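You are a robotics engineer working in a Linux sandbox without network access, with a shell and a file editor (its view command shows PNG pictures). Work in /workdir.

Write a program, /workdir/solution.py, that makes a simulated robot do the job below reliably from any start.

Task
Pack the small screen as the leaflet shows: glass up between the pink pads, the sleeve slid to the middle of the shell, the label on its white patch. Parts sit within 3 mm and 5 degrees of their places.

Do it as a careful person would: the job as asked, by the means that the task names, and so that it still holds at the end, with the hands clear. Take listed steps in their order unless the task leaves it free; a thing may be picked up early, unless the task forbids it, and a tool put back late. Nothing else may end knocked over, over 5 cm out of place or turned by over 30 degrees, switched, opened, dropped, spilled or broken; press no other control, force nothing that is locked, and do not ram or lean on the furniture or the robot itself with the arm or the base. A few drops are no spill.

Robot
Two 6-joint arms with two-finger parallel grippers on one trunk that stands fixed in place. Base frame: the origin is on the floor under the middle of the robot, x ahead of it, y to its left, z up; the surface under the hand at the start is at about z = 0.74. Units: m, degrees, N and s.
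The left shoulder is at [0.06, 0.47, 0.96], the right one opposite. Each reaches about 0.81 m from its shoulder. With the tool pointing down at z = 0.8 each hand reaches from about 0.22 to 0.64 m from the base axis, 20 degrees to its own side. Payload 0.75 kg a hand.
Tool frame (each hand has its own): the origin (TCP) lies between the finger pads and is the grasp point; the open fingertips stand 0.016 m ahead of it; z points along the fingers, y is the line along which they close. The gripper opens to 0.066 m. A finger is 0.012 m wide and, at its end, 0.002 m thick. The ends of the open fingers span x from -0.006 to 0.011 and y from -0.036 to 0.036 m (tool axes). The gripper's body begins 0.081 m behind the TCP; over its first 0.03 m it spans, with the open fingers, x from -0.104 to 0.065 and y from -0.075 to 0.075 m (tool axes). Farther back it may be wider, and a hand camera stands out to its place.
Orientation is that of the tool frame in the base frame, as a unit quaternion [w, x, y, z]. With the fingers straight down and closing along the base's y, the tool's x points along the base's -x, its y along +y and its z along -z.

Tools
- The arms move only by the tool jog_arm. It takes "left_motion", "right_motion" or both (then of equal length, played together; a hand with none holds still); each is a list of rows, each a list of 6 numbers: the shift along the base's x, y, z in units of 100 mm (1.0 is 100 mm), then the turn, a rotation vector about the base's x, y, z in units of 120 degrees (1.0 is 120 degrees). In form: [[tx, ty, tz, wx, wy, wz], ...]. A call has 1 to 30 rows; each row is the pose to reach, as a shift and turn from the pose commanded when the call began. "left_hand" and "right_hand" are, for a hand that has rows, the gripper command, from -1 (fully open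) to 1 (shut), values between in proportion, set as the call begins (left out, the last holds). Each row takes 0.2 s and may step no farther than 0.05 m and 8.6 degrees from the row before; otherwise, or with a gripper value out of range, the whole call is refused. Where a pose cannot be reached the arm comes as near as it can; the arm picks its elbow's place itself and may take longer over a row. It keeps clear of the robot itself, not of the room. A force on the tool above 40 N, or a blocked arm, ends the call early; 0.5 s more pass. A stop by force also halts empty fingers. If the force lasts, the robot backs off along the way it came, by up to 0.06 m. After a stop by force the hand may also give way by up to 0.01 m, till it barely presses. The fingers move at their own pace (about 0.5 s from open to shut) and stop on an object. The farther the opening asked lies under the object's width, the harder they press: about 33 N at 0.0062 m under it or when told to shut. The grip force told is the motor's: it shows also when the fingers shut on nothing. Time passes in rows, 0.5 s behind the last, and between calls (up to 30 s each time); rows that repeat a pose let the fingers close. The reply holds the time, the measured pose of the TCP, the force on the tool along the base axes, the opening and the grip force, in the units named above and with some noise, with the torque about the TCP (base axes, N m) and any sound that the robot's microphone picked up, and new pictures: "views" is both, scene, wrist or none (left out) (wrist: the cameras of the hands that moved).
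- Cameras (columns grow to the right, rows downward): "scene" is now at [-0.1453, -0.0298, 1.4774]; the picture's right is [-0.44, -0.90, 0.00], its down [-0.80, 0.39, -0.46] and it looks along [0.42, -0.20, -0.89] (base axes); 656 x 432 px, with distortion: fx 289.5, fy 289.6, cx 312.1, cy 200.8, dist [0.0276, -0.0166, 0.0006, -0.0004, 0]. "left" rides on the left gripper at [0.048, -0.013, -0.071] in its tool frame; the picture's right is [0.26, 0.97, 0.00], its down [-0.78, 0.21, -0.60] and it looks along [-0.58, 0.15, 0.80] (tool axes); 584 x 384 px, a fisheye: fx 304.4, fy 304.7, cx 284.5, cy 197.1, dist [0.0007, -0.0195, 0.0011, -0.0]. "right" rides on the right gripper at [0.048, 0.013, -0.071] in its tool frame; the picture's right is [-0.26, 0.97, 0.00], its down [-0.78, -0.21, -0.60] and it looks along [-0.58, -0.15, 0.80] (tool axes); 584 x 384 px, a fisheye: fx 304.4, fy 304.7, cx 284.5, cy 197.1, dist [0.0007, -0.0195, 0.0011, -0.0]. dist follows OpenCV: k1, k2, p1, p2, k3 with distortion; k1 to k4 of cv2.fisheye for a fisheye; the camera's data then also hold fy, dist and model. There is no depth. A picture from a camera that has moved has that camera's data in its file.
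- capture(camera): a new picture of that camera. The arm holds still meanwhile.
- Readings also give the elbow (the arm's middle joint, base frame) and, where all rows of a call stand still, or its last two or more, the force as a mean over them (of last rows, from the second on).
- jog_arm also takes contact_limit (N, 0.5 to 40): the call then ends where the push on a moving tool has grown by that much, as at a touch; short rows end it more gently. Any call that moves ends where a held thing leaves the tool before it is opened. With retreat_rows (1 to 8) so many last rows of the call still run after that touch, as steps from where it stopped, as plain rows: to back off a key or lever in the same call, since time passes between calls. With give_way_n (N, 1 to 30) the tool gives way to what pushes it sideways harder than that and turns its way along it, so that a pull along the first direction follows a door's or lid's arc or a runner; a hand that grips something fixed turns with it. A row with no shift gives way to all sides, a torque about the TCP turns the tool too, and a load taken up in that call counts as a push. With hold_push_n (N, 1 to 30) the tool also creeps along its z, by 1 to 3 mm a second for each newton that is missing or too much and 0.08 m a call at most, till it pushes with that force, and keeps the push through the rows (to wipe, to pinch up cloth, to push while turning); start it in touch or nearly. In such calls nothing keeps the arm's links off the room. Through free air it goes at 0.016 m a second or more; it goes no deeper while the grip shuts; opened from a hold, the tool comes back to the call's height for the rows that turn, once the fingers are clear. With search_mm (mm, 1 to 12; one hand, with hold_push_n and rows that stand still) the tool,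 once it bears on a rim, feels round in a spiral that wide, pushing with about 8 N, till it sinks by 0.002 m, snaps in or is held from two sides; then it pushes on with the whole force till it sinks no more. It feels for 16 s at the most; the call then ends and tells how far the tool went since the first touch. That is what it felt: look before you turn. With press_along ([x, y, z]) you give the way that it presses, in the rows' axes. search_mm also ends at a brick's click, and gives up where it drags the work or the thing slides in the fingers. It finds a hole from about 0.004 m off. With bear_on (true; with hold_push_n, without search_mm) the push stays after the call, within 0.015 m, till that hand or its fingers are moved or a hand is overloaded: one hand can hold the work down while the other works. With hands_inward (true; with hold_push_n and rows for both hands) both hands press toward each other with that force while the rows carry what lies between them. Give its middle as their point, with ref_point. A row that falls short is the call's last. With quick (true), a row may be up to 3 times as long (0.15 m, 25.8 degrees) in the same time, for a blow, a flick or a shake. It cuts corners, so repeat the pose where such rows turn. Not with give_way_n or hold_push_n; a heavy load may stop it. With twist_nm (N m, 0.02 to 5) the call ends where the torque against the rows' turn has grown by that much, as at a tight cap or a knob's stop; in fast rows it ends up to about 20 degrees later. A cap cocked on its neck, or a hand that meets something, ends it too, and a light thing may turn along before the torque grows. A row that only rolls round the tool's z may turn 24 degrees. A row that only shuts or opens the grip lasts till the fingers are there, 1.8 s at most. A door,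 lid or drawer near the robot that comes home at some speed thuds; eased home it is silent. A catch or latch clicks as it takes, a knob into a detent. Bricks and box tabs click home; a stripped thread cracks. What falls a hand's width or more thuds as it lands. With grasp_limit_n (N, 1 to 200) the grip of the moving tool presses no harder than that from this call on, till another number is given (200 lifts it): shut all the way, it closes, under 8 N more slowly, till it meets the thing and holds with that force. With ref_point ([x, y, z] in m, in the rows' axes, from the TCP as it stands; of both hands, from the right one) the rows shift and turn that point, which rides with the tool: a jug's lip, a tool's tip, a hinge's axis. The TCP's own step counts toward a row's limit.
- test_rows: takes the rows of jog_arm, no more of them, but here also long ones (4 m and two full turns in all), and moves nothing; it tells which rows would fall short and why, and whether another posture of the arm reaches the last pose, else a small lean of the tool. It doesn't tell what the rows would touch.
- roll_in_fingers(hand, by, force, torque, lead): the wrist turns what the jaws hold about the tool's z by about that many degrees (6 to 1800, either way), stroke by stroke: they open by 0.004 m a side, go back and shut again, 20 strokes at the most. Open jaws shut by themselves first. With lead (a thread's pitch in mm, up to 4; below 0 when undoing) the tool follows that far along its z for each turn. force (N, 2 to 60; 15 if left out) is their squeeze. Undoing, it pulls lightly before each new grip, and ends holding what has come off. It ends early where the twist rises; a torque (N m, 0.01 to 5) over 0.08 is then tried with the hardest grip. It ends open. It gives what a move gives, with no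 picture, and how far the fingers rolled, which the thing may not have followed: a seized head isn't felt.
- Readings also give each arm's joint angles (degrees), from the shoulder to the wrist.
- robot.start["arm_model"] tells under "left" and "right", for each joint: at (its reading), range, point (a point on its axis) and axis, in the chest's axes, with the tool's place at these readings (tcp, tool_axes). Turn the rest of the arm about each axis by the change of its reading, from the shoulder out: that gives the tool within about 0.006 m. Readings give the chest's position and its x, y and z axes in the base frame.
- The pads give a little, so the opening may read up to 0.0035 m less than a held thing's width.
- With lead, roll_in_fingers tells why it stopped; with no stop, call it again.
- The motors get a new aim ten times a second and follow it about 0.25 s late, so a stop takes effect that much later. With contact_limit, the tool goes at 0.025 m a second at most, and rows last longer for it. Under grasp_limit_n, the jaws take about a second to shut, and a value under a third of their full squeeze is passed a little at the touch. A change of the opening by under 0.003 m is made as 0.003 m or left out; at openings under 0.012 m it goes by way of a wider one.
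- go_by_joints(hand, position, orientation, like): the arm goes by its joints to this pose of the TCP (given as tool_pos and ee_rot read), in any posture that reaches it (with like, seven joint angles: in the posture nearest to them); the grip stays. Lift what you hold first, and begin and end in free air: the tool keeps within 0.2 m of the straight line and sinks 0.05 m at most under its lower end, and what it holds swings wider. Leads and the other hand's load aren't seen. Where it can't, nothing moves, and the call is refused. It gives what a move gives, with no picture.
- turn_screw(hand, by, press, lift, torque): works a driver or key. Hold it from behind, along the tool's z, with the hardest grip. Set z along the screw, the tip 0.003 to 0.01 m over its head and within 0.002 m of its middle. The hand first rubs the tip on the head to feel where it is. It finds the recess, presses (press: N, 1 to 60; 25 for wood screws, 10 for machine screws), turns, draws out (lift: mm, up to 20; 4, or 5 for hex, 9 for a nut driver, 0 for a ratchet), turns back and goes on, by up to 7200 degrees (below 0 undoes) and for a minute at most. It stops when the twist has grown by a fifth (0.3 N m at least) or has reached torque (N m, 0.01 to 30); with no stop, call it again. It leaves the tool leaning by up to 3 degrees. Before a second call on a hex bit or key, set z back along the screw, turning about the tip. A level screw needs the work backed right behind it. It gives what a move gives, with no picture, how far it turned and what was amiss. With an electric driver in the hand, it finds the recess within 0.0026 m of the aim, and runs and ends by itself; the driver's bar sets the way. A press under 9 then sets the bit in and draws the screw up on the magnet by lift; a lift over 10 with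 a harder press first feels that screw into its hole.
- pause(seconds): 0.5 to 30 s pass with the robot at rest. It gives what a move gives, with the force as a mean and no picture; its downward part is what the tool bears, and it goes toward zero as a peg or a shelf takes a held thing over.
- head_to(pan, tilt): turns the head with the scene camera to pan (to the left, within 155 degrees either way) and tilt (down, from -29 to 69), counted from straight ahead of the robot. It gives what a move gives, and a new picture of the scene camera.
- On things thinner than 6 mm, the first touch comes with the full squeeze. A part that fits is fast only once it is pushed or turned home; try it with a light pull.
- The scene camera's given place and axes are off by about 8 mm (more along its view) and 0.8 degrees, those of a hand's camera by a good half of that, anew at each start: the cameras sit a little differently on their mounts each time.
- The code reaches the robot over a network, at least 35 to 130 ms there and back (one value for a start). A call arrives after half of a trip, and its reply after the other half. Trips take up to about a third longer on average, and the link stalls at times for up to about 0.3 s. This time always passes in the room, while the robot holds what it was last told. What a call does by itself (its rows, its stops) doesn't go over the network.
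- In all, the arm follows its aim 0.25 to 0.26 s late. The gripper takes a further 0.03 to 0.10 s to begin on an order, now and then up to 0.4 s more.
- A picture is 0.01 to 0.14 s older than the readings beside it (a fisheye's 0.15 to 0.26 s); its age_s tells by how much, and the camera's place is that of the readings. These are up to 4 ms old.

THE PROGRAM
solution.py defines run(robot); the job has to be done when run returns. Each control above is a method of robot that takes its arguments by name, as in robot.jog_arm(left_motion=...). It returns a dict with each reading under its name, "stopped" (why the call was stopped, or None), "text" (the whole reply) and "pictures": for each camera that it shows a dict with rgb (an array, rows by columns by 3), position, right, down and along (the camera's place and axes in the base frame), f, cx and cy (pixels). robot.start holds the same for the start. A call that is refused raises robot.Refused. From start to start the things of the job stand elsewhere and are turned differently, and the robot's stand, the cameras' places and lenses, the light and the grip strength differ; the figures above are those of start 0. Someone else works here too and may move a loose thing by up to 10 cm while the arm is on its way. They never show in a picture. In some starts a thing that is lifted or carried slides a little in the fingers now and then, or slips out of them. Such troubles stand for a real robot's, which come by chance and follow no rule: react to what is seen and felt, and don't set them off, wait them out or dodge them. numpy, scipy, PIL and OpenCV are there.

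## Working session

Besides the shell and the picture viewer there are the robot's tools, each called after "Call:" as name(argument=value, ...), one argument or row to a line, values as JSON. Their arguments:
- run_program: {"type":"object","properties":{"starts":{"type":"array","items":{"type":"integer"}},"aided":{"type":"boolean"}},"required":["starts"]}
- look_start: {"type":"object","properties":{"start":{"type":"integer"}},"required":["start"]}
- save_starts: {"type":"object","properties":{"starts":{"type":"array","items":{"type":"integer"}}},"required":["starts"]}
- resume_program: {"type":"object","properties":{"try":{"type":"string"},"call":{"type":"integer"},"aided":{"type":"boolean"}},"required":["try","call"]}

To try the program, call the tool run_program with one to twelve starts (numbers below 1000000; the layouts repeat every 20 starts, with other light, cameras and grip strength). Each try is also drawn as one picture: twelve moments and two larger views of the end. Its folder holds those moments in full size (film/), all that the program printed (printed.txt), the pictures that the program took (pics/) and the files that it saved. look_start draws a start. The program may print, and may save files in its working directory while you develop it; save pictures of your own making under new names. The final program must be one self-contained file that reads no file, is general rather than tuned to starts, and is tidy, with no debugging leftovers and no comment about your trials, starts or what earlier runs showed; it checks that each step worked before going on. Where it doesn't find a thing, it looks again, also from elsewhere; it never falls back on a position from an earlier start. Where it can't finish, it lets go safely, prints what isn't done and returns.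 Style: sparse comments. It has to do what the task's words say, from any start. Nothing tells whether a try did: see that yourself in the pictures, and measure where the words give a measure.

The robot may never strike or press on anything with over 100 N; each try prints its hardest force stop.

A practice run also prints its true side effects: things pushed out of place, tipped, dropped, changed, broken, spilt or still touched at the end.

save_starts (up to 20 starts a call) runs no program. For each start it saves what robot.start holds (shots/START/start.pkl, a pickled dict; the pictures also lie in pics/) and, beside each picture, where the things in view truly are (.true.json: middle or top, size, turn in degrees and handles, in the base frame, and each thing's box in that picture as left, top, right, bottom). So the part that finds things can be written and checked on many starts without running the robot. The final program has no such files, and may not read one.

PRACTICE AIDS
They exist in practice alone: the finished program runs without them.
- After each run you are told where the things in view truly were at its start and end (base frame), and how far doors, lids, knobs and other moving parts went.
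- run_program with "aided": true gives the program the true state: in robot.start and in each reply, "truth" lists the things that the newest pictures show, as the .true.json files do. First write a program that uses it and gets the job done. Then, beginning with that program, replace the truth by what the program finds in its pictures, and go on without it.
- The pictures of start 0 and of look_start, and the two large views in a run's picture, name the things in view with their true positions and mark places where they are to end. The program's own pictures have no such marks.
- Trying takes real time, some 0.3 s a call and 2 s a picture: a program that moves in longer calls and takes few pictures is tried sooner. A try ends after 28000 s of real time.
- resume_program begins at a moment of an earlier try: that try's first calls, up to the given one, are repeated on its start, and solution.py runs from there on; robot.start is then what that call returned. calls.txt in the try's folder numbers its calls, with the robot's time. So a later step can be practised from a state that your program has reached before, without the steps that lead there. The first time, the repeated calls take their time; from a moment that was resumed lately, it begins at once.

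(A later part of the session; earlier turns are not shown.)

```bash
cd /workdir; cat src/p6_job.py
```

```text
# ---------------------------------------------------------------- the job

POCKET_HALF, DIP = 49.8 * MM, 5
LANE = SHELL_HALF + SLEEVE_HALF + 0.012
SNUG, PUSH_WIDTH, PINCH_WIDTH, DAB_WIDTH = 0.057, 0.026, 0.044, 0.013
LEANS = ((20, 0), (20, 180), (30, 180), (10, 0), (30, 0), (10, 180), (0, 0), (40, 0), (40, 180))
TAB, PEELED = shift(-38 * MM, 0, BLOCK_H + 0.6 * MM), shift(0.025, 0, 0.05)
# Pressing the label down so many mm from the patch's middle draws its free end back by so many; more if it is steep.
CLAMP_AT, DRAWN_BACK = 16, 5.8
BESIDE = ((0, 0.065), (0, -0.065), (0.12, 0), (0.06, 0.08), (0.06, -0.08), (0.12, -0.04), (-0.04, -0.065))
RIM = ([np.linspace((x, -20, 14), (x, 20, 14), 12) * MM for x in (-51, 51)]
       + [np.linspace((20 * end, y, 14), (48 * end, y, 14), 12) * MM for end in (-1, 1) for y in (-26.2, 26.2)])


def leaning_back(behind, height, lean, flip):
    """The fingertips so many mm behind a thing's middle, the hand leaning away from it."""
    return side_grasp(-behind, height, -lean, 180) if flip else side_grasp(behind, height, lean)


def pinch(swing, flip):
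    """The fingertips on the label's tab. They come at it from aside by swing."""
    aside = np.sin(swing * DEG)
    return shift(-5.5 * MM * abs(aside), -4 * MM * aside) @ turn("y", 90) @ turn("x", swing) @ turn("z", flip)


def scoop(slope, bend, width=PINCH_WIDTH, below=0.0):
    """The open fingers at the block, the lower one under the end of the tab, which is bent up so many degrees."""
    depth = min(13 * MM, (PINCH_WIDTH * np.cos(slope * DEG) - 2.5 * MM) / np.sin(slope * DEG))
    end = TAB @ shift(2 * MM) @ turn("y", bend) @ shift(-16 * MM)
    return end @ turn("y", slope - bend) @ shift(depth, 0, width / 2 - below)


def laying(slope, rise):
    """The label's pinched end over the patch, when the free end is in place and the label rises from there."""
    chord = LABEL_FREE * (1 - ((slope - rise) * DEG) ** 2 / 8)
    free_end = shift(LABEL_HALF + (DRAWN_BACK + 0.08 * (slope - 40)) * MM)
    return free_end @ turn("y", rise) @ shift(-chord) @ turn("y", slope - rise)


def steep(slope):
    """A rise at which the label's free end touches without sticking."""
    return slope / 3 + 17


def dab(along, lean, flip):
    """The fingertips' lower corners on the patch, so many mm toward the label's free end."""
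    return HALF_TURN @ leaning_back(along - 5 * (lean > 0), 0, lean, flip)


class Job(Handler):
    def __init__(self, robot):
        super().__init__(robot)
        self.rest, self.block, first, second, screen, self.shell, self.sleeve, self.label = self.things.values()
        self.parts, self.level, self.caution = [first, screen, second], FLOOR, 0
        self.spot = self.lettering = self.bed = self.slope = self.lean = None

    def get_ready(self):
        for arm in self.arms:
            self.calibrate(arm)
        self.survey(self.rest, self.block, *self.parts, self.shell, self.sleeve)
        for arm in self.arms:
            self.find(self.shell, arm)
        for thing in (self.sleeve, self.block, self.rest):
            self.find(thing)
        first, _, second = self.parts
        if first.pose is not None and second.pose is not None and first.pose[1, 3] > second.pose[1, 3]:
            first.name, second.name = second.name, first.name
            self.parts.reverse()

    # ------------------------------------------------------------ where to work

    def is_free(self, T, half, *but, side=0.04):
        """Whether a strip of table is free; unless told, it is as wide as the open fingers."""
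        points = carry(T, np.mgrid[-half:half:9j, -side:side:5j, 0.003:0.003:1j].reshape(3, -1).T)
        return points[:, 0].min() > TABLE_AREA[0] and all(body.distance(there, points).min() > 0.012
                                                          for body, there in self.scenery(*but))

    @staticmethod
    def facing(T, way=(0.3, -1, 0)):
        """The pose, or its half turn, that points that way: from the left arm toward the right, unless told."""
        return T if T[:3, 0] @ way > 0 else T @ HALF_TURN

    def bearing(self, x, y):
        return np.arctan2(y - self.left.base[1, 3], x - self.left.base[0, 3]) / DEG

    def spots(self, near_x, near_y):
        """Places on the table about in line with the left arm, those near a point first."""
        spots = itertools.product(np.arange(0.24, 0.47, 0.02), np.arange(-0.27, 0.16, 0.02), range(-30, 41, 10))
        spots = sorted(spots, key=lambda s: np.hypot(s[0] - near_x, s[1] - near_y) + 0.004 * abs(s[2]))
        return [flat(x, y, self.bearing(x, y) + swing) for x, y, swing in spots]

    def can_load_at(self, spot, lean):
        return (abs(yaw_of(spot) - self.bearing(*spot[:2, 3])) < 25
                and self.suits(self.left, spot @ side_grasp(3, FLOOR + 2 * MM, lean), OPEN, (self.shell,), 5))

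    def can_finish_at(self, spot, pinches, margin=5, side=1):
        """Whether the sleeve can be slid on and labelled, from the shell's right (side 1) or left (side -1)."""
        pusher, lane = (self.left, spot @ shift(LANE)) if side > 0 else (self.right, spot @ HALF_TURN @ shift(LANE))
        return (self.is_free(lane, SHELL_HALF, self.shell, self.sleeve) and self.plan_slide(lane, pusher, LANE, margin)
                and self.plan_move(self.sleeve, lane, (self.shell,), margin=margin - 2)
                and any(self.peelings(self.patch(lane), pinches, margin)))

    def drag(self, top, ways, thing, *inside):
        """Slides a thing along the first way that suits, by the fingertips on its top."""
        here, things = flat(*thing.pose[:2, 3], yaw_of(thing.pose)), (thing, *inside)
        arms = [arm for arm in self.by_distance(here) if not arm.held]
        ways = (way for way in ways if self.is_free(way @ here, SHELL_HALF, *things, side=0.03))
        for way, arm, lean in ((way, arm, lean) for way in ways for arm in arms for lean in LEANS):
            touch = flat(*here[:2, 3], 180) @ leaning_back(8, top, *lean)
            if all(self.suits(arm, T @ touch, PUSH_WIDTH, things, 1) for T in (shift(-0.008), way)):
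                note('drag', arm.side, lean, sv(way), sv(thing.pose))
                self.park(self.other(arm))
                self.travel(arm, shift(z=0.05) @ touch)
                self.confirm(arm, thing)
                arm.open_to(PUSH_WIDTH)
                self.poise(arm, touch, 3, 8 * MM)
                arm.press(touch[2, 3], 3 * MM)
                arm.trace([shift(*share * way[:2, 3], -4 * MM) @ touch for share in np.linspace(0, 1, 20)])
                note('dragged', sv(arm.pose), arm.reply[arm.side + '_ft_force'])
                arm.lift(0.03)
                arm.open_to(OPEN)
                for each in things:
                    self.put(each, way @ each.pose, each.spread(20, 10))
                self.find(thing)
                return

    def draw_out(self, thing, top):
        """Slides a thing outward if it lies too near the trunk for any grip."""
        x, grasps = thing.pose[0, 3], itertools.product(self.arms, side_grasps(thing))
        if x < 0.26 and not any(self.can_grip(arm, thing, grasp, OPEN, 1) for arm, grasp in grasps):
            sides = (0, -0.04, 0.04, -0.08, 0.08, -0.12, 0.12)
            self.drag(top, (shift(to - x, aside) for aside in sides for to in (0.295, 0.275)), thing)

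    def drag_pack(self, suitable):
        """Slides the sleeve, with the shell in it, to the nearest place where its patch lies suitably."""
        ways = sorted(itertools.product(np.arange(-0.08, 0.13, 0.02), np.arange(-0.14, 0.15, 0.02)), key=norm)
        ways = (shift(*way) for way in ways if norm(way) > 0.01 and suitable(shift(*way) @ self.patch()))
        inside = inv(self.sleeve.pose) @ self.shell.pose
        self.drag(SLEEVE_H, ways, self.sleeve, self.shell)
        self.put(self.shell, self.sleeve.pose @ inside, self.shell.spread(3, 2))

    def bring_shell(self, suitable):
        """Leaves the shell where it is or moves it to the handiest suitable spot. Tells whether there is one."""
        shell, here = self.shell, self.facing(self.shell.pose)
        if self.is_free(here, SHELL_HALF + 0.01, shell) and suitable(here):
            self.spot = here
            return True
        for spot in self.spots(0.28, 0.01):
            if self.is_free(spot, SHELL_HALF + 0.01, shell) and suitable(spot) and self.plan_move(shell, spot):
                self.spot = spot
                self.move(shell, spot)
                return True
        return False

    def arrange_for_loading(self):
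        """The shell has to be in line with the left arm, at best where the rest of the job can be done, too."""
        if self.spot is not None and is_near(self.spot, self.facing(self.shell.pose), 0.012, 6):
            return
        self.draw_out(self.shell, self.level)
        pinches = self.pinches(4)
        for finish, lean in itertools.product((True, False), (DIP, DIP + 10, DIP + 20)):
            if self.bring_shell(lambda T: self.can_load_at(T, lean) and (not finish or self.can_finish_at(T, pinches))):
                return
        raise Trouble("there is no room to load the shell")

    def arrange_for_finishing(self):
        """Tells on which side of the shell the sleeve is to lie."""
        self.draw_out(self.shell, self.level)
        self.draw_out(self.sleeve, SLEEVE_H)
        pinches = self.pinches(3) or self.pinches(0)
        for side in (1, -1):
            if self.can_finish_at(self.facing(self.shell.pose), pinches, 2 + self.caution, side):
                return side
        for margin, side in itertools.product((5, 2, 1), (1, -1)):
            if self.bring_shell(lambda T: self.can_finish_at(T, pinches, margin + self.caution, side)):
                return side
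        self.caution = 0
        raise Trouble("there is no room to slide the sleeve and label it")

    # ------------------------------------------------------------ pads and screen

    def cover(self, arm, part):
        """How much of the pocket has the part's colour in a hand's last picture."""
        self.aim(self.last_view, arm, self.shell, part)
        inside = np.mgrid[-44:45:4, -20:21:4, 4:5].reshape(3, -1).T * MM + [0, 0, self.level]
        colour = "pink" if part.kind is PAD else "dark"
        return self.last_view.share(colour, carry(self.expect(arm, self.shell)[0], inside))[0]

    def is_seated(self, arm, part):
        """Whether the pocket shows the part's colour, and the whole rim lies bare around it."""
        shell, unseen = self.shell, list(RIM)
        for height, swing in ((0.05, 0), (0.07, 60), (0.07, -60), (0.1, 0)):
            if not self.view_from(arm, shell.pose[:3, 3], height, yaw_of(arm.pose @ DOWN) + swing, shell):
                continue
            cover, T = self.cover(arm, part), self.expect(arm, shell)[0]
            rims = [self.last_view.share("grey", carry(T, strip)) for strip in unseen]
            note('seat', part.name, 'share %.2f' % cover, ' '.join('%.2f/%d' % r for r in rims))
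            if cover < 0.5 or any(count > 5 and bare < 0.3 for bare, count in rims):
                return False
            unseen = [strip for strip, (bare, count) in zip(unseen, rims) if count <= 5 or bare < 0.75]
            if not unseen:
                return True
        return False

    def dipped(self, arm):
        """The pocket's frame, tilted to bring down the end that is nearer to an arm."""
        return self.facing(self.shell.pose, (self.shell.pose - arm.base)[:3, 3]) @ shift(z=self.level) @ turn("y", -DIP)

    def insert(self, arm, part, there):
        """The end that leads on the shoulder's arc goes in first and draws the shell into line."""
        shell, outward = self.shell, self.dipped(arm)[:3, 0]
        facing = inv(shell.pose) @ self.facing(shell.pose, outward)
        end = inv(there) @ self.facing(there, outward) @ shift(-49 * MM)

        def over(height, inside):
            low_end = shell.pose @ facing @ shift(inside - POCKET_HALF, 0, SHELL_H + height)
            return low_end @ turn("y", -DIP) @ inv(end) @ inv(arm.grip)

        beside = [over(height, 0) @ shift(y=0.032 * np.sign(arm.mount[1, 3])) for height in (0.01, 0.025, 0.045, 0.065)]
        self.travel(arm, next((T for T in beside if self.room(arm, T, bodies=[]) > 9 * MM), beside[-1]), 0.025)
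        self.confirm(arm, shell, part)
        if arm.pose[2, 3] > over(0.018, 0)[2, 3]:
            arm.go(over(0.018, 0), 0.008)
        arm.go(over(0.007, 0), 0.008)
        for attempt in range(3):
            self.refine(arm, shell)
            point = (arm.grip @ end)[:3, 3]
            way = arm.levers(point)[:, 1]
            gate = shift(*way * 2 * MM / way[2]) @ over(0, 1.8 * MM)
            if attempt == 0:
                arm.go(gate, 0.005)
            note('gate', sv(inv(shell.pose @ facing) @ arm.pose @ arm.grip @ end))
            arm.settle(gate, (0.8, 0.25, 1) if attempt else (2, 1, 1.5), point, np.c_[shell.pose[:3, :2], unit(way)])
        note('gate', sv(inv(shell.pose @ facing) @ arm.pose @ arm.grip @ end))
        arm.sink_to(TABLE_Z + self.level + max(MM, arm.pose[2, 3] - carry(arm.pose, point)[2] - 0.5 * MM))
        note('down', sv(inv(shell.pose @ facing) @ arm.pose @ arm.grip))
        self.loosen(shell, 3)
        shell.look = "loaded"
        self.release(arm, 0.06)
        arm.open_to(OPEN)

    def put_aside(self, part, landmark, opening):
        """Lays a part that is hard to get at on the bare table. The hand leans less than it, to clear the table."""
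        roll = np.arcsin(part.pose[2, 1]) / DEG
        low_edge = shift(y=-np.sign(roll) * GRIPS[part.kind].width / 2)
        spots = [T for T in self.spots(*part.pose[:2, 3]) if self.is_free(T, 0.05, part)]
        spots.sort(key=lambda T: not (self.can_load_at(T, 0) or self.can_load_at(T, 20)))
        spots = [T @ half @ shift(z=4 * MM) for T in spots[:100] for half in (np.eye(4), HALF_TURN)]
        for grasp, less, arm in itertools.product(side_grasps(part, (3, 20, -14, 35, -35)),
                                                  (0.5, 0.6, 0.7, 0.8, 0.35, 0), self.arms):
            askew = low_edge @ turn("x", -less * roll) @ inv(low_edge) @ grasp
            if self.can_grip(arm, part, shift(z=MM) @ askew, opening, 1):
                spot = next((T for T in spots if self.suits(arm, T @ grasp, OPEN, (part,), 1)), None)
                if spot is not None:
                    note('aside', arm.side, less, sv(grasp), sv(inv(self.shell.pose) @ part.pose), landmark.name)
                    self.clasp(arm, part, askew, landmark, opening)
                    arm.held, arm.grip, part.home = part, inv(grasp), spot
                    arm.lift(0.02)
                    self.loosen(self.shell, 3)
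                    self.travel(arm, spot @ grasp, 0.025)
                    self.release(arm, OPEN)
                    return True
        return False

    def fell_into_place(self, part):
        """Sees what has become of a part that was lost near the shell. One that is perched on the rim is put aside."""
< truncated lines 269-443 >
...None:
                self.caution += 2
                raise Trouble("the hands have no room to slide the sleeve")
            last, lead = pusher, (lead + MM) * (pusher is last)
            self.push_home(pusher, way, *plan, lead)
            if not self.gauge()[1]:
                break
        raise Trouble("the sleeve is not at the shell's middle")

    # ------------------------------------------------------------ label

    def patch(self, sleeve=None):
        """The patch's frame. Its x points to the left hand, as the label's free end will."""
        return self.facing(self.sleeve.pose if sleeve is None else sleeve) @ HALF_TURN @ shift(z=SLEEVE_H)

    def pinches(self, margin):
        """The slopes, swings and flips with which the right hand can peel the label, the gentlest first."""
        arm, block, others = self.right, self.block.pose, self.scenery(self.block, self.shell, self.sleeve)

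        def works(slope, swing, flip):
            hold, under = pinch(swing, flip), block @ scoop(slope, 0, below=4 * MM)
            stages = [(under @ hold, PINCH_WIDTH), (under @ hold @ shift(z=-0.04), PINCH_WIDTH)]
            stages += [(block @ TAB @ T @ turn("y", slope) @ hold, DAB_WIDTH) for T in (np.eye(4), PEELED)]
            return all(arm.ease(T) > margin and self.room(arm, T, width, bodies=others) > margin * MM
                       and arm.keeps_posture(T, stages[0][0]) for T, width in stages)

        ways = itertools.product(range(30, 76, 5), (0, 20, -20, 35, -35, 50, -50), (90, -90))
        return sorted((way for way in ways if works(*way)), key=lambda way: abs(way[0] - 37) + 0.5 * abs(way[1]))

    def peelings(self, patch, pinches, margin):
        """Those of the pinches with which the label can also be laid."""
        can_lay = functools.lru_cache(None)(lambda *hold: self.plan_laying(patch, pinch(*hold), margin))
        return (way for way in pinches if can_lay(*way[1:]))

    def plan_laying(self, patch, hold, margin=1):
        """The label's slope, and the lean of the left hand that holds it down. Steep slopes are a last resort."""
        but, pack = (self.shell, self.sleeve, self.label), [(SLEEVE, patch @ shift(z=-SLEEVE_H - 2 * MM))]
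        for slope in range(40, 66 if margin < 2 else 46, 5):
            touch, laid = (patch @ laying(slope, rise) @ hold for rise in (slope, steep(slope)))
            poses, beside = (touch, laid, shift(*-0.03 * patch[:3, 0]) @ laid), [(hand_body(13), laid)]
            if (self.room(self.right, laid, DAB_WIDTH, but, pack) > 0
                    and all(self.suits(self.right, T, DAB_WIDTH, but, margin) for T in poses)):
                for lean in itertools.product((35, 30, 40, 25, 20), (0, 180)):
                    T = patch @ dab(CLAMP_AT, *lean)
                    if (self.suits(self.left, T, DAB_WIDTH, but, margin)
                            and self.room(self.left, T, DAB_WIDTH, bodies=beside) > (margin - 6) * MM / 2):
                        return slope, lean
        return None

    def peel(self):
        """The tab would jam on a steep closing finger, so the lower finger first lifts it."""
        arm, block = self.right, self.block
        self.find(block, arm)
        arm.open_to(PINCH_WIDTH)
        ways = (way for margin in (4, 2, 0) for way in self.peelings(self.patch(), self.pinches(margin), margin))
        for slope, *way in ways:
            hold = pinch(*way)
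            under, on_tab = scoop(slope, 0, below=4 * MM) @ hold, turn("y", slope) @ hold
            if self.route(arm, block.pose @ under @ shift(z=-0.04)):
                break
        else:
            pinches = self.pinches(3) or self.pinches(0)
            self.drag_pack(lambda patch: any(self.peelings(patch, pinches, 5)))
            raise Trouble("the label is out of reach")
        note('pinch', slope, way)
        self.travel(arm, block.pose @ under @ shift(z=-0.04))
        for back in (0.015, 0):
            self.confirm(arm, block)
            arm.go(block.pose @ under @ shift(z=-back), 0.006)
        arm.settle(block.pose @ under, (1.2, 1.2, 1.2), angles=(2, 2, 2))
        arm.picture()  #dev
        arm.trace([block.pose @ scoop(slope, bend) @ hold for bend in np.linspace(-5, slope - 30, 7)])
        for width, goal in ((0.028, scoop(slope, slope - 30, 0.028) @ hold), (0.014, TAB @ on_tab)):
            arm.open_to(width)
            arm.go(block.pose @ goal, 0.004)
        arm.settle(block.pose @ goal, (1.2, 1.2, 1.2), angles=(2, 2, 2))
        arm.picture()  #dev
        arm.open_to(0, 20)
        arm.held, arm.grip = self.label, inv(hold)
        arm.go(block.pose @ TAB @ PEELED @ on_tab, 0.004)
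        arm.picture()  #dev

    def see_label(self, slope):
        """Shows the label to the left camera, against the table, and measures how it stands in the fingers."""
        left, right, patch = self.left, self.right, self.patch()
        for (rise, distance), (x, y) in itertools.product(((0.012, 0.06), (0.035, 0.06), (0.035, 0.085)), BESIDE):
            there = patch @ shift(x, y, rise) @ laying(slope, slope)
            showing = there @ inv(right.grip)
            bodies = self.scenery() + [(hand_body(0), showing), (LABEL, there)]
            T = self.viewpoint(left, carry(there, [LABEL_FREE / 2, 0, 0]), distance, yaw_of(patch) + 180, bodies)
            if T is None or right.ease(showing) < 0 or self.room(right, showing, bodies=self.scenery()) < 5 * MM:
                continue
            self.park(left)
            self.travel(right, showing, 0.025)
            self.travel(left, T)
            self.look(left)
            view = self.last_view
            self.aim(view, left, self.label)
            guess = slide_search(view, LABEL, inv(view.pose) @ right.pose @ right.grip, 8 * MM, 6)
            for loose in (1, 10):
                fit = Fit(view, LABEL, guess, spread_of(4, 4, 0.05 * loose, 0.3 * loose, 5), (9, 7, 5, 3, 2, 2))
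                note('label q %.2f n %d' % (fit.quality, fit.count), sv(inv(right.grip) @ inv(right.pose) @ view.pose @ fit.T))
                if fit.good:
                    right.grip = inv(right.pose) @ view.pose @ fit.T
                    self.lettering = view.flatten(fit.T, (6, 35), (-12, 12))
                    return True
        return False

    def tab_shows(self):
        self.find(self.block, self.right)
        tab = np.mgrid[-12:-2:6j, -10:10:9j, 0:0:1j].reshape(3, -1).T * MM
        return self.last_view.share("bright", carry(self.expect(self.right, self.block)[0] @ TAB, tab))[0] > 0.4

    def laying_plan(self):
        hold = inv(self.right.grip)
        plan = self.plan_laying(self.patch(), hold, -2)
        if plan is None:
            self.drag_pack(lambda patch: self.plan_laying(patch, hold, 4))
            raise Trouble("the label cannot be brought to its patch")
        return plan

    def sight(self, arm):
        """The patch in a hand's frame, from the hand's last picture alone."""
        self.aim(self.last_view, arm, self.sleeve)
        guess = self.expect(arm, self.sleeve)[0]
        fit = Fit(self.last_view, self.sleeve.body, guess, spread_of(2, 2, 2, 0.3, 0.5))
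        note('sight', arm.side, 'q %.2f n %d' % (fit.quality, fit.count), sv(inv(guess) @ fit.T))
        return inv(arm.pose) @ self.patch(arm.pose @ arm.camera @ (fit.T if fit.quality > 0.8 else guess))

    def read_label(self, arm, guess):
        """The label's pose in a hand's frame, by its lettering in the last picture and in the guess's plane."""
        if self.lettering is None:
            return None
        tries = [guess @ shift(0.02) @ turn("z", yaw) for yaw in range(-12, 13)]
        scores = np.array([cv2.matchTemplate(self.last_view.flatten(inv(arm.camera) @ T, (-24, 25), (-22, 22)),
                                             self.lettering, cv2.TM_CCOEFF_NORMED) for T in tries])
        best, x, y = np.unravel_index(scores.argmax(), scores.shape)
        note('read %.2f' % scores.max(), sv(inv(guess) @ tries[best] @ shift((x / 2 - 30) * MM, (y / 2 - 10) * MM)))
        return tries[best] @ shift((x / 2 - 30) * MM, (y / 2 - 10) * MM) if scores.max() > 0.55 else None

    def bring_label(self):
        """Peels the label and measures it over its patch."""
        left, right, sleeve = self.left, self.right, self.sleeve
        self.find(sleeve, left)
        if not right.held:
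            self.peel()
        slope, lean = self.laying_plan()

        def over(patch, height):
            return shift(z=height * MM) @ patch @ laying(slope, slope) @ inv(right.grip)

        self.park(left)
        self.travel(right, over(self.patch(), 14), 0.025)
        self.look(right)
        if not self.see_label(slope) and self.tab_shows():
            right.held = None
            raise Trouble("the label is still on its block")
        slope, lean = self.slope, self.lean = self.laying_plan()
        note('lay', slope, lean)
        self.park(left)
        self.travel(right, over(self.patch(), 10), 0.025)
        self.travel(left, shift(z=0.045) @ self.patch() @ dab(40, *lean))
        # The right camera sees the label edge on and the left one face on, each together with the patch.
        self.look(right)
        from_right = self.sight(right)
        self.confirm(left, sleeve)
        across = self.sight(left) @ inv(from_right)
        seen = self.read_label(left, across @ right.grip)
        if seen is None:
            raise Trouble("the label does not show over its patch")
        right.grip, self.bed = inv(across) @ seen, right.pose @ from_right

    def lay_label(self):
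        """The right hand sets the free end down steeply, where it still slides; the left one holds it down."""
        left, right, lean = self.left, self.right, self.lean
        laid, clamp = self.bed @ laying(self.slope, steep(self.slope)), self.patch() @ dab(CLAMP_AT, *lean)

        def steady(*within):
            right.settle(laid @ inv(right.grip), within, carry(right.grip, [0.02, 0, 0]), laid[:3, :3], (1, 1, 1))
            note('poised', sv(inv(laid) @ right.pose @ right.grip))

        left.open_to(DAB_WIDTH)
        if right.held:
            right.go(shift(z=0.001) @ laid @ inv(right.grip), 0.005)
            steady(0.6, 0.7, 1.5)
        self.poise(left, clamp, 1, 8 * MM)
        if right.held:
            right.read(left.reply)
            steady(1, 1.1, 2.5)
            left.press(clamp[2, 3], 4 * MM)
            note('dab', (inv(self.patch()) @ (left.pose - clamp))[:3, 3] * 1000, left.reply['left_ft_force'])
            right.read(left.reply)
            note('tacked', sv(inv(laid) @ right.pose @ right.grip))
            right.open_to(DAB_WIDTH)
            right.held = None
        left.press(clamp[2, 3], 3 * MM)
        note('dab', (inv(self.patch()) @ (left.pose - clamp))[:3, 3] * 1000, left.reply['left_ft_force'])
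        right.go(shift(*carry(self.bed, [-0.035, 0, 0.008]) - self.bed[:3, 3]) @ right.pose, 0.003)
        left.go(shift(z=0.045) @ self.patch() @ dab(40, *lean), 0.01)
        left.open_to(OPEN)
        self.loosen(self.sleeve, 3)
        self.confirm(left, self.sleeve)
        if not self.label_shows(left, 8 * MM, 10):
            raise Trouble("the label has not stayed on its patch")

    def smooth(self):
        """Presses the label on, from its free end to its tab."""
        self.find(self.sleeve, self.left)
        stations, both = (21, 11, 1, -10, -21), (self.shell, self.sleeve)
        for margin, arm, lean in itertools.product((10, 1), self.arms, ((0, 0), (0, 180), *LEANS)):
            if all(self.suits(arm, self.patch() @ dab(x, *lean), DAB_WIDTH, both, margin) for x in stations):
                break
        else:
            raise Trouble("no hand can press the label on")
        self.park(self.other(arm))
        self.hover(arm, self.sleeve, self.patch()[:3, 0], shift(z=SLEEVE_H) @ dab(stations[0], *lean), DAB_WIDTH)
        for along in stations:
            goal = self.patch() @ dab(along, *lean)
            self.poise(arm, goal, 3, 8 * MM)
            arm.press(goal[2, 3], 3 * MM)
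            note('smooth', (inv(self.patch()) @ (arm.pose - goal))[:3, 3] * 1000, arm.reply[arm.side + '_ft_force'])
            arm.lift(0.006)
        self.loosen(self.sleeve, 3)

    def label_shows(self, arm, distance, angle):
        """Whether the last picture shows the label so near to its place."""
        patch, middle = self.sight(arm), shift(LABEL_FREE - LABEL_HALF)
        seen = self.read_label(arm, patch @ inv(middle))
        if seen is not None: print('label', sv(inv(patch) @ seen @ middle))  #dev
        return seen is not None and is_near(patch, seen @ middle, distance, angle)

    def inspect(self):
        for arm, yaw in ((self.left, 180), (self.right, 0)):
            if (self.view_from(arm, self.patch()[:3, 3], 0.04, yaw_of(self.patch()) + yaw, self.sleeve)
                    and self.label_shows(arm, 3 * MM, 5)):
                return
        raise Trouble("the label does not lie on the middle of its patch")

    # ------------------------------------------------------------ from beginning to end

    def attempt(self, step, tries):
        """Does a step, and begins it anew when it goes wrong."""
        for tries_left in reversed(range(tries)):
            try:
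                self.clear_hands()
                return step()
            except Exception as trouble:
                note('TROUBLE', trouble); isinstance(trouble, Trouble) or note(traceback.format_exc())
                if not tries_left:
                    raise
                print(f"Trying again, since {trouble}.")

    def withdraw(self):
        """Lets go of everything and takes the hands out of the way."""
        with contextlib.suppress(Trouble, self.robot.Refused):
            self.clear_hands()
        for arm in self.arms:
            with contextlib.suppress(Trouble, self.robot.Refused):
                arm.open_to(OPEN)
                arm.held = None
                arm.lift(0.02)
                self.park(arm)


def run(robot):
    job = Job(robot)
    steps = {"finding the things": job.get_ready,
             "laying the first pad in": lambda: job.load(job.parts[0]),
             "laying the screen in": lambda: job.load(job.parts[1]),
             "laying the second pad in": lambda: job.load(job.parts[2]),
             "sliding the sleeve on": job.slide,
             "bringing the label to its patch": job.bring_label,
             "laying the label down": job.lay_label,
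             "pressing the label on": job.smooth,
             "checking the sleeve": lambda: job.slide((2.2, 2.2, 2.5)),
             "checking the label": job.inspect}
    for name, step in list(steps.items()):
        try:
            job.attempt(step, 3 if step in (job.lay_label, job.inspect) else 15)
        except Exception as trouble:
            note(traceback.format_exc())
            print(f"Stopped: {trouble}. Not done: {', '.join(steps)}.")
            break
        del steps[name]
    job.withdraw()
```

```bash
cd /workdir; sed -n 262,448p src/p6_job.py
```

```text
                    self.travel(arm, spot @ grasp, 0.025)
                    self.release(arm, OPEN)
                    return True
        return False

    def fell_into_place(self, part):
        """Sees what has become of a part that was lost near the shell. One that is perched on the rim is put aside."""
        shell, self.shell.look = self.shell, "loaded"
        self.loosen(shell, 3)
        self.put(part, part.pose, part.spread(20, 10))
        seen = self.view_from(self.left, part.pose[:3, 3], 0.11, 0, part)
        self.find(shell, self.left)
        if self.is_seated(self.left, part):
            return True
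        beside = seen and (np.abs(inv(shell.pose) @ part.pose)[:2, 3] > (8 * MM, 5 * MM)).any()
        if self.cover(self.left, part) > 0.8 and not beside:
            # In the pocket its edges cannot be told from the walls', so the hand goes by the shell.
            self.put(part, shell.pose @ shift(z=self.level + 3.5 * MM), part.spread(20, 10))
            self.put_aside(part, shell, OPEN)
        return False

    def fetch(self, part):
        """Takes up a part, after putting it aside or the shell away if it lies badly."""
        for _ in range(3):
            self.find(part)
            self.draw_out(part, part.pose[2, 3] - TABLE_Z + 3 * MM)
            plans = (self.plan_move(part, self.dipped(arm), (self.shell,), [arm]) for arm in self.arms)
            plan = next(filter(None, plans), None)
            if (plan is None or tilt_of(part.pose) > 4) and self.put_aside(part, part, SNUG):
                self.put(part, part.pose, part.spread(20, 10))
            elif plan is None:
                self.spot = None
                self.arrange_for_loading()
            else:
                arm, grasp, there = plan
                note("plan", arm.side, sv(grasp), sv(inv(self.shell.pose) @ part.pose))
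                self.take(arm, part, grasp)
                return arm, there
        raise Trouble(f"no hand can bring the {part.name} to the shell")

    def load(self, part):
        """Lays a pad or the screen into the shell."""
        near = part.pose is not None and norm((part.pose - self.shell.pose)[:2, 3]) < 0.12
        if not (near and self.fell_into_place(part)):
            if not near:
                self.find(self.shell, self.left if self.spot is not None else None)
                self.arrange_for_loading()
            arm, there = self.fetch(part)
            self.insert(arm, part, there)
            if not self.is_seated(arm, part):
                raise Trouble(f"the {part.name} does not lie in the shell")
        self.level += SCREEN_H if part.kind is SCREEN else PAD_H
        part.pose, self.shell.body = None, shell_body(self.level)

    # ------------------------------------------------------------ sleeve

    def plan_slide(self, lane, pusher, distance, margin=0):
        """How one hand holds the sleeve down while the other pushes the shell along the lane's x into it."""
        holder, both = self.other(pusher), (self.shell, self.sleeve)
        holds = [HALF_TURN @ leaning_back(34, SLEEVE_H, *lean) for lean in LEANS]
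        holds = [hold for hold in holds if self.suits(holder, lane @ hold, PUSH_WIDTH, both, margin)]
        for push in (leaning_back(SHELL_HALF / MM + 7.6 - lean / 10, 3.5 * MM, lean, flip) for lean, flip in LEANS):
            if all(self.suits(pusher, lane @ shift(-d) @ push, PUSH_WIDTH, both, margin) for d in (0, distance + 0.01)):
                for hold in holds:
                    if self.room(pusher, lane @ push, PUSH_WIDTH, bodies=[(hand_body(26), lane @ hold)]) > 2 * MM:
                        return hold, push
        return None

    def hover(self, arm, thing, way, pose, width=PUSH_WIDTH):
        """Measures a thing that points a given way from above a pose on it; then the fingers close in."""
        arm.open_to(OPEN)
        self.travel(arm, shift(z=0.05) @ self.facing(thing.pose, way) @ pose)
        self.confirm(arm, thing)
        arm.open_to(width)
        return self.facing(thing.pose, way) @ pose

    def patch_is_gone(self, arm):
        """Whether a hand's last picture shows something else where the white patch is expected."""
        self.aim(self.last_view, arm, self.sleeve)
        points = np.mgrid[-24:25:4, -14:15:4, 17:18].reshape(3, -1).T * MM
        white, count = self.last_view.share("bright", carry(self.expect(arm, self.sleeve)[0], points))
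        return count > 10 and white < 0.4

    def push_home(self, pusher, way, hold, push, lead):
        shell, sleeve, holder = self.shell, self.sleeve, self.other(pusher)
        note('lane', sv(inv(self.facing(sleeve.pose, way)) @ self.facing(shell.pose, way)), sv(hold), sv(push))
        self.park(pusher)
        goal = self.hover(holder, sleeve, way, hold)
        self.poise(holder, goal, 3, 8 * MM)
        holder.press(goal[2, 3], 3 * MM)
        note('press', sv(inv(goal) @ holder.pose), holder.reply[holder.side + '_ft_force'])
        self.loosen(sleeve, 1.5)
        T, entered = self.overlap()
        if entered:
            start = self.hover(pusher, sleeve, way, shift(-abs(T[0, 3]) - 0.006) @ push)
        else:
            start = self.hover(pusher, shell, way, shift(-0.006) @ push)
        if self.patch_is_gone(pusher):
            raise Trouble("the sleeve is not under the holding hand")
        self.descend(pusher, start, 1.5)
        holder.read(pusher.reply)
        lane, held_at = self.facing(sleeve.pose, way), holder.pose
        note('lane', sv(inv(lane) @ self.facing(shell.pose, way)))

        def home():
            holder.read(pusher.reply)
            return lane @ shift((holder.pose - held_at)[:3, 3] @ lane[:3, 0])

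        def to_go():
            return -(inv(home()) @ pusher.pose @ inv(push))[0, 3]

        for d in (100, 85, 65, 45, 25, 12, 5):
            if to_go() > (d + 3) * MM:
                pusher.go(home() @ shift(-d * MM) @ push, 0.004)
                note('push', d, sv(inv(lane) @ pusher.pose @ inv(push)), 'holder', sv(inv(lane) @ home()), pusher.reply[pusher.side + '_ft_force'], pusher.reply[holder.side + '_ft_force'])
        # Near the end, the pushing hand's own camera tells how far its fingers are from the sleeve.
        sleeve.pose = home() @ inv(lane) @ sleeve.pose
        shell.pose = home() @ shift(-min(to_go(), abs(T[0, 3])), 0, 0.6 * MM)
        self.loosen(sleeve, 2)
        self.look(pusher, sleeve)
        lane, held_at = self.facing(sleeve.pose, way) @ shift(lead), holder.pose
        for _ in range(12):
            if to_go() > 0.5 * MM and is_near(held_at, holder.pose, 4 * MM, 3):
                pusher.shove(lane[:3, 0] * min(0.8 * to_go(), 3 * MM))
                note('shove', sv(inv(lane) @ pusher.pose @ inv(push)), 'holder', sv(inv(lane) @ home()))
        self.put(shell, self.facing(sleeve.pose) @ shift(z=0.6 * MM), shell.spread(2, 2))
        pusher.go(shift(*-0.012 * lane[:3, 0]) @ shift(z=0.002) @ pusher.pose, 0.005)
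        self.loosen(sleeve, 2)
        for arm in (pusher, holder):
            arm.lift(0.03)
            arm.open_to(OPEN)

    def overlap(self):
        """The shell's pose in the sleeve's frame, and whether it has entered."""
        lane = self.facing(self.sleeve.pose)
        T = inv(lane) @ self.facing(self.shell.pose, lane[:3, 0])
        return T, abs(T[0, 3]) < SHELL_HALF + SLEEVE_HALF - 3 * MM and abs(T[1, 3]) < 5 * MM

    def gauge(self):
        """Measures sleeve and shell anew."""
        shell, sleeve, (before, entered) = self.shell, self.sleeve, self.overlap()
        self.find(sleeve)
        if not entered:
            self.find(shell, self.left)
            return self.overlap()
        self.put(shell, self.facing(sleeve.pose) @ shift(before[0, 3], 0, 0.6 * MM), spread_of(4, 1, 0.5, 0.1, 1))
        for yaw, arm in itertools.product((0, 60, -60), (self.right, self.left)):
            if self.view_from(arm, sleeve.pose[:3, 3], 0.09, yaw, sleeve, shell):
                return self.overlap()
        raise Trouble("the shell does not show in the sleeve")

    def line_up(self, side):
        """Sets the sleeve down with its mouth before the shell's end."""
        lead, planned = 0, self.facing(self.shell.pose)
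        for attempt in range(4):
            T = self.overlap()[0]
            gap, aside = carry(inv(T), [-side * SLEEVE_HALF, 0, 0])[:2] * (side, 1) - (SHELL_HALF, 0)
            note('line', sv(T), gap * 1000, aside * 1000)
            if abs(aside) < 1.8 * MM and abs(yaw_of(T)) < 3 and 0 < gap < 0.02:
                return
            lead -= np.clip(0.7 * aside, -2 * MM, 2 * MM) * (attempt > 0)
            self.move(self.sleeve, self.facing(self.shell.pose) @ shift(side * LANE, lead))
            self.find(self.shell, self.left)
            if not is_near(planned, self.facing(self.shell.pose), 8 * MM, 4):
                raise Trouble("the shell has moved")
        raise Trouble("the sleeve does not come into line")

    def slide(self, limits=(1.5, 1.5, 2, 2.4)):
        """Pushes the shell into the sleeve until both ends stand out alike."""
        if not self.gauge()[1]:
            self.line_up(self.arrange_for_finishing())
        last, lead = None, 0
        for limit in limits:
            offset = self.overlap()[0][0, 3]
            note('offset', sv(self.overlap()[0]))
            pusher = self.left if offset < 0 else self.right
            way = -np.sign(offset) * self.facing(self.sleeve.pose)[:3, 0]
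            lane = self.facing(self.sleeve.pose, way)
            plan = self.plan_slide(lane, pusher, abs(offset)) or self.plan_slide(lane, pusher, abs(offset), -3)
            if abs(offset) < (limit if plan else 2.7) * MM:
                return
            if plan is None:
                self.caution += 2
                raise Trouble("the hands have no room to slide the sleeve")
            last, lead = pusher, (lead + MM) * (pusher is last)
            self.push_home(pusher, way, *plan, lead)
            if not self.gauge()[1]:
```

```bash
cd /workdir; cat src/p3_arm.py src/p5_task.py
```

```text
# ---------------------------------------------------------------- arms

LINKS = [shift(), shift(0.0595, 0, 0.3), shift(z=0.2), shift(z=0.1), shift(z=0.1047), shift(z=0.095)]
LOWEST, HIGHEST = np.array([[-150, -100, 30, -130, 12, -170], [150, 67, 170, 130, 122, 170]])
SIGNS = {"left": np.array([-1, 1, 1, -1, 1, -1]), "right": np.ones(6)}
DOWN = turn("y", 180)
# An arm's errors: joint offsets, height, the tool's seat, and a rest that changes with posture.
ERRORS = np.r_[2, 0.8, 0.8, 2.5, 2, 2, 1.5 * MM, [MM] * 3, [0.3 * DEG] * 3, [0.6 * MM] * 3, [0.15 * DEG] * 3]
POSTURAL = slice(13, 19)


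def chain(base, q):
    frames = [base]
    for axis, angle, link in zip("zyyzyz", q, LINKS):
        frames.append(frames[-1] @ turn(axis, angle) @ link)
    return frames


def solve(base, T):
    """The joint angles for a tool pose, elbow up; None beyond reach."""
    upper, kink, fore = np.hypot(0.0595, 0.3), np.arctan2(0.0595, 0.3), 0.3
    x, y, z = carry(inv(base) @ T, [0, 0, -0.1997])
    cosine = (x * x + y * y + z * z - upper ** 2 - fore ** 2) / (2 * upper * fore)
    if abs(cosine) > 1:
        return None
    bend = np.arccos(cosine)
    lean = np.arctan2(np.hypot(x, y), z) - np.arctan2(fore * np.sin(bend), upper + fore * cosine)
    q = np.array([np.arctan2(y, x), lean - kink, bend + kink]) / DEG
    R = (turn("z", q[0]) @ turn("y", q[1] + q[2])).T[:3, :3] @ T[:3, :3]
    return np.r_[q, np.array([np.arctan2(R[1, 2], R[0, 2]), np.arccos(R[2, 2]), np.arctan2(R[2, 1], -R[2, 0])]) / DEG]


def sag_and_friction(q):
    """By how many degrees a joint's command has to lead it: always, and in the sense of its motion."""
    frames = chain(np.eye(4), q)
    levers = np.array([np.cross((frames[5] - F)[:3, 3], F[:3, axis])[2] for F, axis in zip(frames, (2, 1, 1, 2, 1, 2))])
    return (0, 0.28, 0.28, 0, 0, 0) - 3.05 * levers, (0.28, 0.19, 0.17, 0.11, 0.2, 0.22) + np.abs(levers)


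def gap_between(A, B):
    """Distance and angle (degrees) between two poses."""
    twist = to_twist(inv(A) @ B)
    return norm(twist[:3]), norm(twist[3:]) / DEG


def is_near(A, B, distance, angle):
    return bool(np.less(gap_between(A, B), (distance, angle)).all())


class Arm:
    """One arm. Its poses are those of the point between the fingertips, where it truly is."""

    def __init__(self, robot, side):
        self.robot, self.side = robot, side
        self.base = shift(*np.add(robot.start["chest position"], robot.start["arm_model"][side]["point"][1]))
        self.errors = np.zeros(len(ERRORS))
        self.read(robot.start)
        self.mount = self.given_mount = inv(self.reading) @ View(robot.start["pictures"][side]).pose
        self.held, self.grip, self.last_look = None, np.eye(4), self.pose
        self.trunk_gap = 11 * MM
        self.anchor()

    def anchor(self):
        """Rows count from the commanded pose, which only an absolute move makes known."""
        self.command = chain(self.base, self.q + sag_and_friction(self.q)[0])[-1]
        orientation = np.roll(Rotation.from_matrix(self.command[:3, :3]).as_quat(), 1)
        try:
            self.read(self.robot.go_by_joints(hand=self.side, position=self.command[:3, 3].tolist(),
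                                              orientation=orientation.tolist()))
        except self.robot.Refused:
            self.command = self.reading

    def read(self, reply):
        side, self.reply = self.side, reply
        q = np.delete(reply[side + "_joint angles"], 2) * SIGNS[side]
        self.reading = chain(self.base, q)[-1]
        self.reading[:3, 3] = reply[side + "_tool_pos"]
        self.q = solve(self.base, self.reading)
        self.width, self.squeeze = reply[side + "_width"], reply[side + "_grip_force"]

    def seat(self, errors):
        return from_twist(errors[7:13]) @ from_twist(errors[POSTURAL]) @ TIP

    def pose_at(self, q, errors=None):
        errors = self.errors if errors is None else errors
        return chain(shift(z=errors[6]) @ self.base, q + errors[:6])[-1] @ self.seat(errors)

    @property
    def pose(self):
        return self.pose_at(self.q)

    @property
    def camera(self):
        return inv(TIP) @ self.mount

    def angles_for(self, T):
        q = solve(shift(z=self.errors[6]) @ self.base, T @ inv(self.seat(self.errors)))
        return None if q is None else q - self.errors[:6]

    def ease(self, T):
        """The degrees that the joints have to spare at a pose."""
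        q = self.angles_for(T)
        return -np.inf if q is None else np.minimum(q - LOWEST, HIGHEST - q).min()

    def keeps_posture(self, A, B):
        """Whether the wrist gets from one pose to the other without swinging round."""
        a, b = self.angles_for(A), self.angles_for(B)
        return a is not None and b is not None and np.abs(a - b).max() < 100

    def picture(self):
        self.read(self.robot.pause(seconds=0.5))
        view = View(self.robot.capture(camera=self.side)["pictures"][self.side])
        view.pose = self.pose @ self.camera
        return view

    def play(self, commands, **options):
        """Sends joint commands as rows of tool poses."""
        poses = [chain(self.base, q)[-1] for q in commands]
        rows = [[*(T - self.command)[:3, 3] * 10, *to_twist(T @ inv(self.command))[3:] / DEG / 120] for T in poses]
        reply = self.robot.jog_arm(**{self.side + "_motion": np.round(rows, 6).tolist()}, **options)
        self.read(reply)
        self.command = poses[-1]
        if reply["stopped"] or "out of reach" in reply["text"]:
            self.trunk_gap += 4 * MM * ("body" in reply["text"])
            self.anchor()
            raise Trouble(f"the {self.side} arm was stopped: {reply['stopped'] or 'out of reach'}")

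    def follow(self, path, **options):
        """Runs through joint angles. A joint that need not move keeps its command."""
        commands, before = [solve(self.base, self.command)], self.q
        for q in path:
            sag, friction = sag_and_friction(q)
            moved = np.abs(q - before) > 0.06
            command = np.where(moved, q + sag + 0.9 * friction * np.sign(q - before), commands[-1])
            distance, angle = gap_between(chain(self.base, commands[-1])[-1], chain(self.base, command)[-1])
            commands += list(np.linspace(commands[-1], command, 2 + int(max(distance / 0.045, angle / 7.5)))[1:])
            before = np.where(moved, q, before)
        for i in range(1, len(commands), 20):
            self.play(commands[i:i + 20], **options)

    def trace(self, poses):
        path = [self.angles_for(T) for T in poses]
        if any(q is None for q in path):
            raise Trouble(f"the {self.side} arm cannot reach")
        self.follow(path + path[-1:])

    def line(self, start, goal, pace):
        """Joint angles along a straight line of the fingertips, or None."""
        a, b = self.angles_for(start), self.angles_for(goal)
        if a is None or b is None:
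            return None
        swing = max(np.abs(b - a).max(), gap_between(start, goal)[1])
        count = int(np.ceil(1.5 * max(gap_between(start, goal)[0] / pace, swing / min(6.5, pace * 400), 0.1)))
        path = []
        for s in np.linspace(0, 1, count + 1)[1:]:
            s = s * s * (3 - 2 * s)
            T = self.pose_at(a + s * (b - a))
            T[:3, 3] = (start + s * (goal - start))[:3, 3]
            path.append(self.angles_for(T))
        return None if any(q is None for q in path) else path

    def go(self, goal, pace=0.02):
        path = self.line(self.pose, goal, pace)
        if path is None:
            raise Trouble(f"the {self.side} arm cannot reach")
        self.follow(path + path[-1:] * 2)

    def lift(self, height):
        """Goes straight up. An arm at full stretch also draws back a little."""
        back = unit((self.base - self.pose)[:3, 3]) * 0.005 * (self.q[2] < LOWEST[2])
        self.go(shift(*back) @ shift(z=height) @ self.pose, 0.008)

    def relaxed(self):
        """The command that leaves no joint straining against its friction. The wrist has a little play."""
        free, play = self.q + sag_and_friction(self.q)[0], np.repeat((0, 0.25), 3)
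        return np.clip(solve(self.base, self.command), free - play, free + play)

    def levers(self, point=(0, 0, 0)):
        """How a point of the hand moves for each degree of the three big joints."""
        return slopes(lambda d: carry(self.pose_at(self.q + np.r_[d, 0, 0, 0]), point), 3)[1]

    def nudge(self, miss):
        """Moves joints by a little. The wrist goes in jerks, so it rests unless it is asked to move."""
        command, (sag, friction) = solve(self.base, self.command), sag_and_friction(self.q)
        slack = np.maximum(0.75 * friction - np.sign(miss) * (command - self.q - sag), 0)
        command = command + 0.75 * miss + np.sign(miss) * slack
        command[3:] = np.where(miss == 0, self.relaxed(), command)[3:]
        self.play([command] * 2)

    def shove(self, way):
        """Adds a small shift to the command, which the hand follows once friction gives."""
        self.play([solve(self.base, self.command) + np.r_[np.linalg.solve(self.levers(), way), 0, 0, 0]] * 2)

    def settle(self, goal, within, point=(0, 0, 0), axes=np.eye(3), angles=(0.9, 0.9, 0.25)):
        """Creeps in free air until a point of the hand is in place, within limits (mm) along the axes."""
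        limits = np.multiply(within, MM)
        for attempt in range(25):
            wrist = np.r_[(self.angles_for(goal) - self.q)[3:5], to_twist(inv(self.pose) @ goal)[5] / DEG]
            wrist[np.abs(wrist) < np.multiply(angles, 1 if attempt < 8 else 3)] = 0
            off = inv(axes) @ (carry(goal, point) - carry(self.pose, point))
            if wrist.any():
                self.nudge(np.r_[0, 0, 0, wrist])
            elif (np.abs(off) > limits).any():
                miss = np.linalg.solve(self.levers(point), axes @ np.where(np.abs(off) > limits / 2, off, 0))
                self.nudge(np.r_[np.where(np.abs(miss) > 0.025, miss, 0), 0, 0, 0])
            else:
                return

    def sink(self, depth):
        """Commands the fingertips lower by the shoulder alone, which keeps them on a smooth arc."""
        shoulder, (sag, friction), count = np.arange(6) == 1, sag_and_friction(self.q), int(depth / (1.5 * MM)) + 1
        start = np.where(shoulder, np.maximum(solve(self.base, self.command), self.q + sag + 0.7 * friction),
                         self.relaxed())
        step = shoulder * -depth / self.levers()[2, 1]
        self.play([start + step * min(1, (i + 1) / count) for i in range(min(count + 1, 30))])

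    def sink_to(self, height):
        for _ in range(4):
            depth = self.pose[2, 3] - height
            if depth < 0.6 * MM:
                return
            self.sink(max(0.7 * depth, depth - 1.5 * MM))

    def press(self, height, beyond):
        """Comes down on a surface. The soft joints make about a newton of each millimetre beyond it."""
        self.sink_to(height + 3.5 * MM)
        self.sink(max(self.pose[2, 3] - height, 0) + beyond)

    def open_to(self, width, force=200, lower=0.0):
        """Moving fingers shake the joints loose, so these are relieved meanwhile, or asked to sink a little."""
        if min(width, self.width) > OPEN - MM:
            return
        command = self.relaxed() - (np.arange(6) == 1) * lower / self.levers()[2, 1]
        grip = {self.side + "_hand": 1 - 2 * width / OPEN}
        self.play([command] * (3 if force > 20 else 1), grasp_limit_n=force, **grip)
        if force <= 20:
            self.read(self.robot.pause(seconds=2))


# ---------------------------------------------------------------- handling

# For gripping a thing by its long sides: its width in the grip, the opening to ask for, the most force,
# the fingertips' heights and their places along it (mm).
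Grip = collections.namedtuple("Grip", "width opening force heights places")
GRIPS = {PAD: Grip(0.046, 0.046, 5, (-2.5, -1, 0.4, 1.8), (3, 20, -14)),
         SCREEN: Grip(0.049, 0, 10, (-2.5, -1, 0.4, 1.8), (3, 20, -14)),
         SHELL: Grip(0.056, 0, 10, (4, 6), (26, -26)), SLEEVE: Grip(0.059, 0, 6, (4,), (10, -20))}


def side_grasp(along, height, lean, flip=0):
    """A pose of the fingertips on a thing; along counts toward the camera, as does a positive lean."""
    return turn("z", flip) @ shift(-along * MM, 0, height + 4 * MM * abs(np.sin(lean * DEG))) @ turn("y", -lean) @ DOWN


def side_grasps(thing, places=None):
    grip = GRIPS[thing.kind]
    return [side_grasp(along, height * MM, lean, flip) for along in places or grip.places
            for lean in (0, 10, -10, 20, -20, 30, -30) for height in grip.heights for flip in (0, 180)]


def holds(arm, thing):
    return arm.width > GRIPS[thing.kind].width - 5 * MM and arm.squeeze > 0.4


class Handler(World):
    """Picking things up and setting them down."""

    def suits(self, arm, T, width, but, margin):
        """Whether a hand has room at a pose, and reach there and above. The margin is for joints and trunk."""
        return (min(arm.ease(T), arm.ease(shift(z=0.03) @ T)) > margin
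                and self.room(arm, T, width, but, self.scenery(*but), margin * MM) > 0)

    def can_grip(self, arm, thing, grasp, opening, margin):
        """Whether the fingers have room both open and closed on a thing."""
        return all(self.suits(arm, thing.pose @ grasp, width, (thing,), margin)
                   for width in (opening, GRIPS[thing.kind].width + 2 * MM))

    def plan_move(self, thing, goal, but=(), arms=None, margin=1):
        """An arm, a grasp and a goal (the one given or its half turn) that suit both ends of a move."""
        for arm, grasp in itertools.product(arms or self.by_distance(thing.pose), side_grasps(thing)):
            if self.can_grip(arm, thing, grasp, OPEN, margin):
                for there in (goal, goal @ HALF_TURN):
                    if self.suits(arm, there @ grasp, OPEN, (thing, *but), margin):
                        return arm, grasp, there
        return None

    def confirm(self, arm, thing, *also):
        """Measures a thing again, which has to be about where it was."""
        before = thing.pose
        if not self.look(arm, thing, *also) or not is_near(before, thing.pose, 0.015, 12):
            raise Trouble(f"the {thing.name} is not where it was")

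    @staticmethod
    def poise(arm, goal, within, height):
        """Comes to rest so high above a pose, on the shoulder's arc through it."""
        way = arm.levers()[:, 1]
        above = shift(*way * height / way[2]) @ goal
        arm.go(above, 0.006)
        arm.settle(above, (within, within, 2), axes=np.c_[np.eye(3)[:, :2], unit(way)])

    def descend(self, arm, goal, within, height=3 * MM):
        self.poise(arm, goal, within, height)
        arm.sink_to(goal[2, 3])

    def clasp(self, arm, thing, grasp, landmark, opening=OPEN):
        self.park(self.other(arm))
        arm.open_to(OPEN)
        for height in (0.05, 0.025):
            self.travel(arm, shift(z=height) @ thing.pose @ grasp)
            self.confirm(arm, landmark)
        arm.open_to(opening)
        self.descend(arm, thing.pose @ grasp, 1.5 if opening == OPEN else 0.8)
        # The fingers would ride over a thin part's edge, unless they bear on what it lies on.
        grip, shallow = GRIPS[thing.kind], thing.thin and self.room(arm, shift(z=-3 * MM) @ arm.pose, but=(thing,)) < 0
        if shallow:
            arm.sink(2 * MM)
        arm.open_to(grip.opening, grip.force, 2.5 * MM * shallow)
        if abs(arm.width - grip.width) > 5 * MM:
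            raise Trouble(f"the {thing.name} is not between the fingers")

    def take(self, arm, thing, grasp):
        self.clasp(arm, thing, grasp, thing)
        seat = inv(thing.pose) @ arm.pose
        seat[1, 3] = 0
        arm.held, arm.grip, thing.home = thing, inv(seat), thing.pose
        if thing.kind in SQUEEZED:
            thing.body = SQUEEZED[thing.kind](arm.width)
        arm.lift(0.012)
        self.check_load(arm)

    def check_load(self, arm):
        """Measures the load, and gives it up if it is no longer between the fingers."""
        thing, before = arm.held, arm.grip
        seen = self.track_load(self.picture(arm), arm)
        if not (gap_between(before, arm.grip)[0] < 6 * MM and (seen or holds(arm, thing))):
            raise Trouble(f"the {thing.name} has slipped")

    def release(self, arm, width):
        self.let_go(arm)
        arm.open_to(width)
        arm.lift(0.03)

    def set_down(self, arm, goal):
        thing = arm.held
        self.travel(arm, shift(z=0.012) @ goal @ inv(arm.grip), 0.025)
        self.look(arm, thing)
        self.descend(arm, shift(z=0.3 * MM) @ goal @ inv(arm.grip), 1, 5 * MM)
        self.release(arm, OPEN)

    def move(self, thing, goal):
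        """Carries a thing to a place on the table."""
        plan = self.plan_move(thing, goal)
        if plan is None:
            raise Trouble(f"no hand can move the {thing.name}")
        arm, grasp, goal = plan
        self.take(arm, thing, grasp)
        self.set_down(arm, goal)
        self.confirm(arm, thing)

    def clear_hands(self):
        """Puts back what the hands still hold, and lifts them clear."""
        for arm in self.arms:
            if arm.held and arm.held.kind in GRIPS and holds(arm, arm.held):
                self.set_down(arm, arm.held.home)
            elif arm.held and arm.held.kind in GRIPS:
                self.let_go(arm, 50)
            if not arm.held and arm.width > 0.04:
                arm.open_to(OPEN)
            if not arm.held and arm.pose[2, 3] < TABLE_Z + 0.03:
                arm.lift(0.03)
        for arm in self.arms:
            if not arm.held:
                arm.open_to(OPEN)
```

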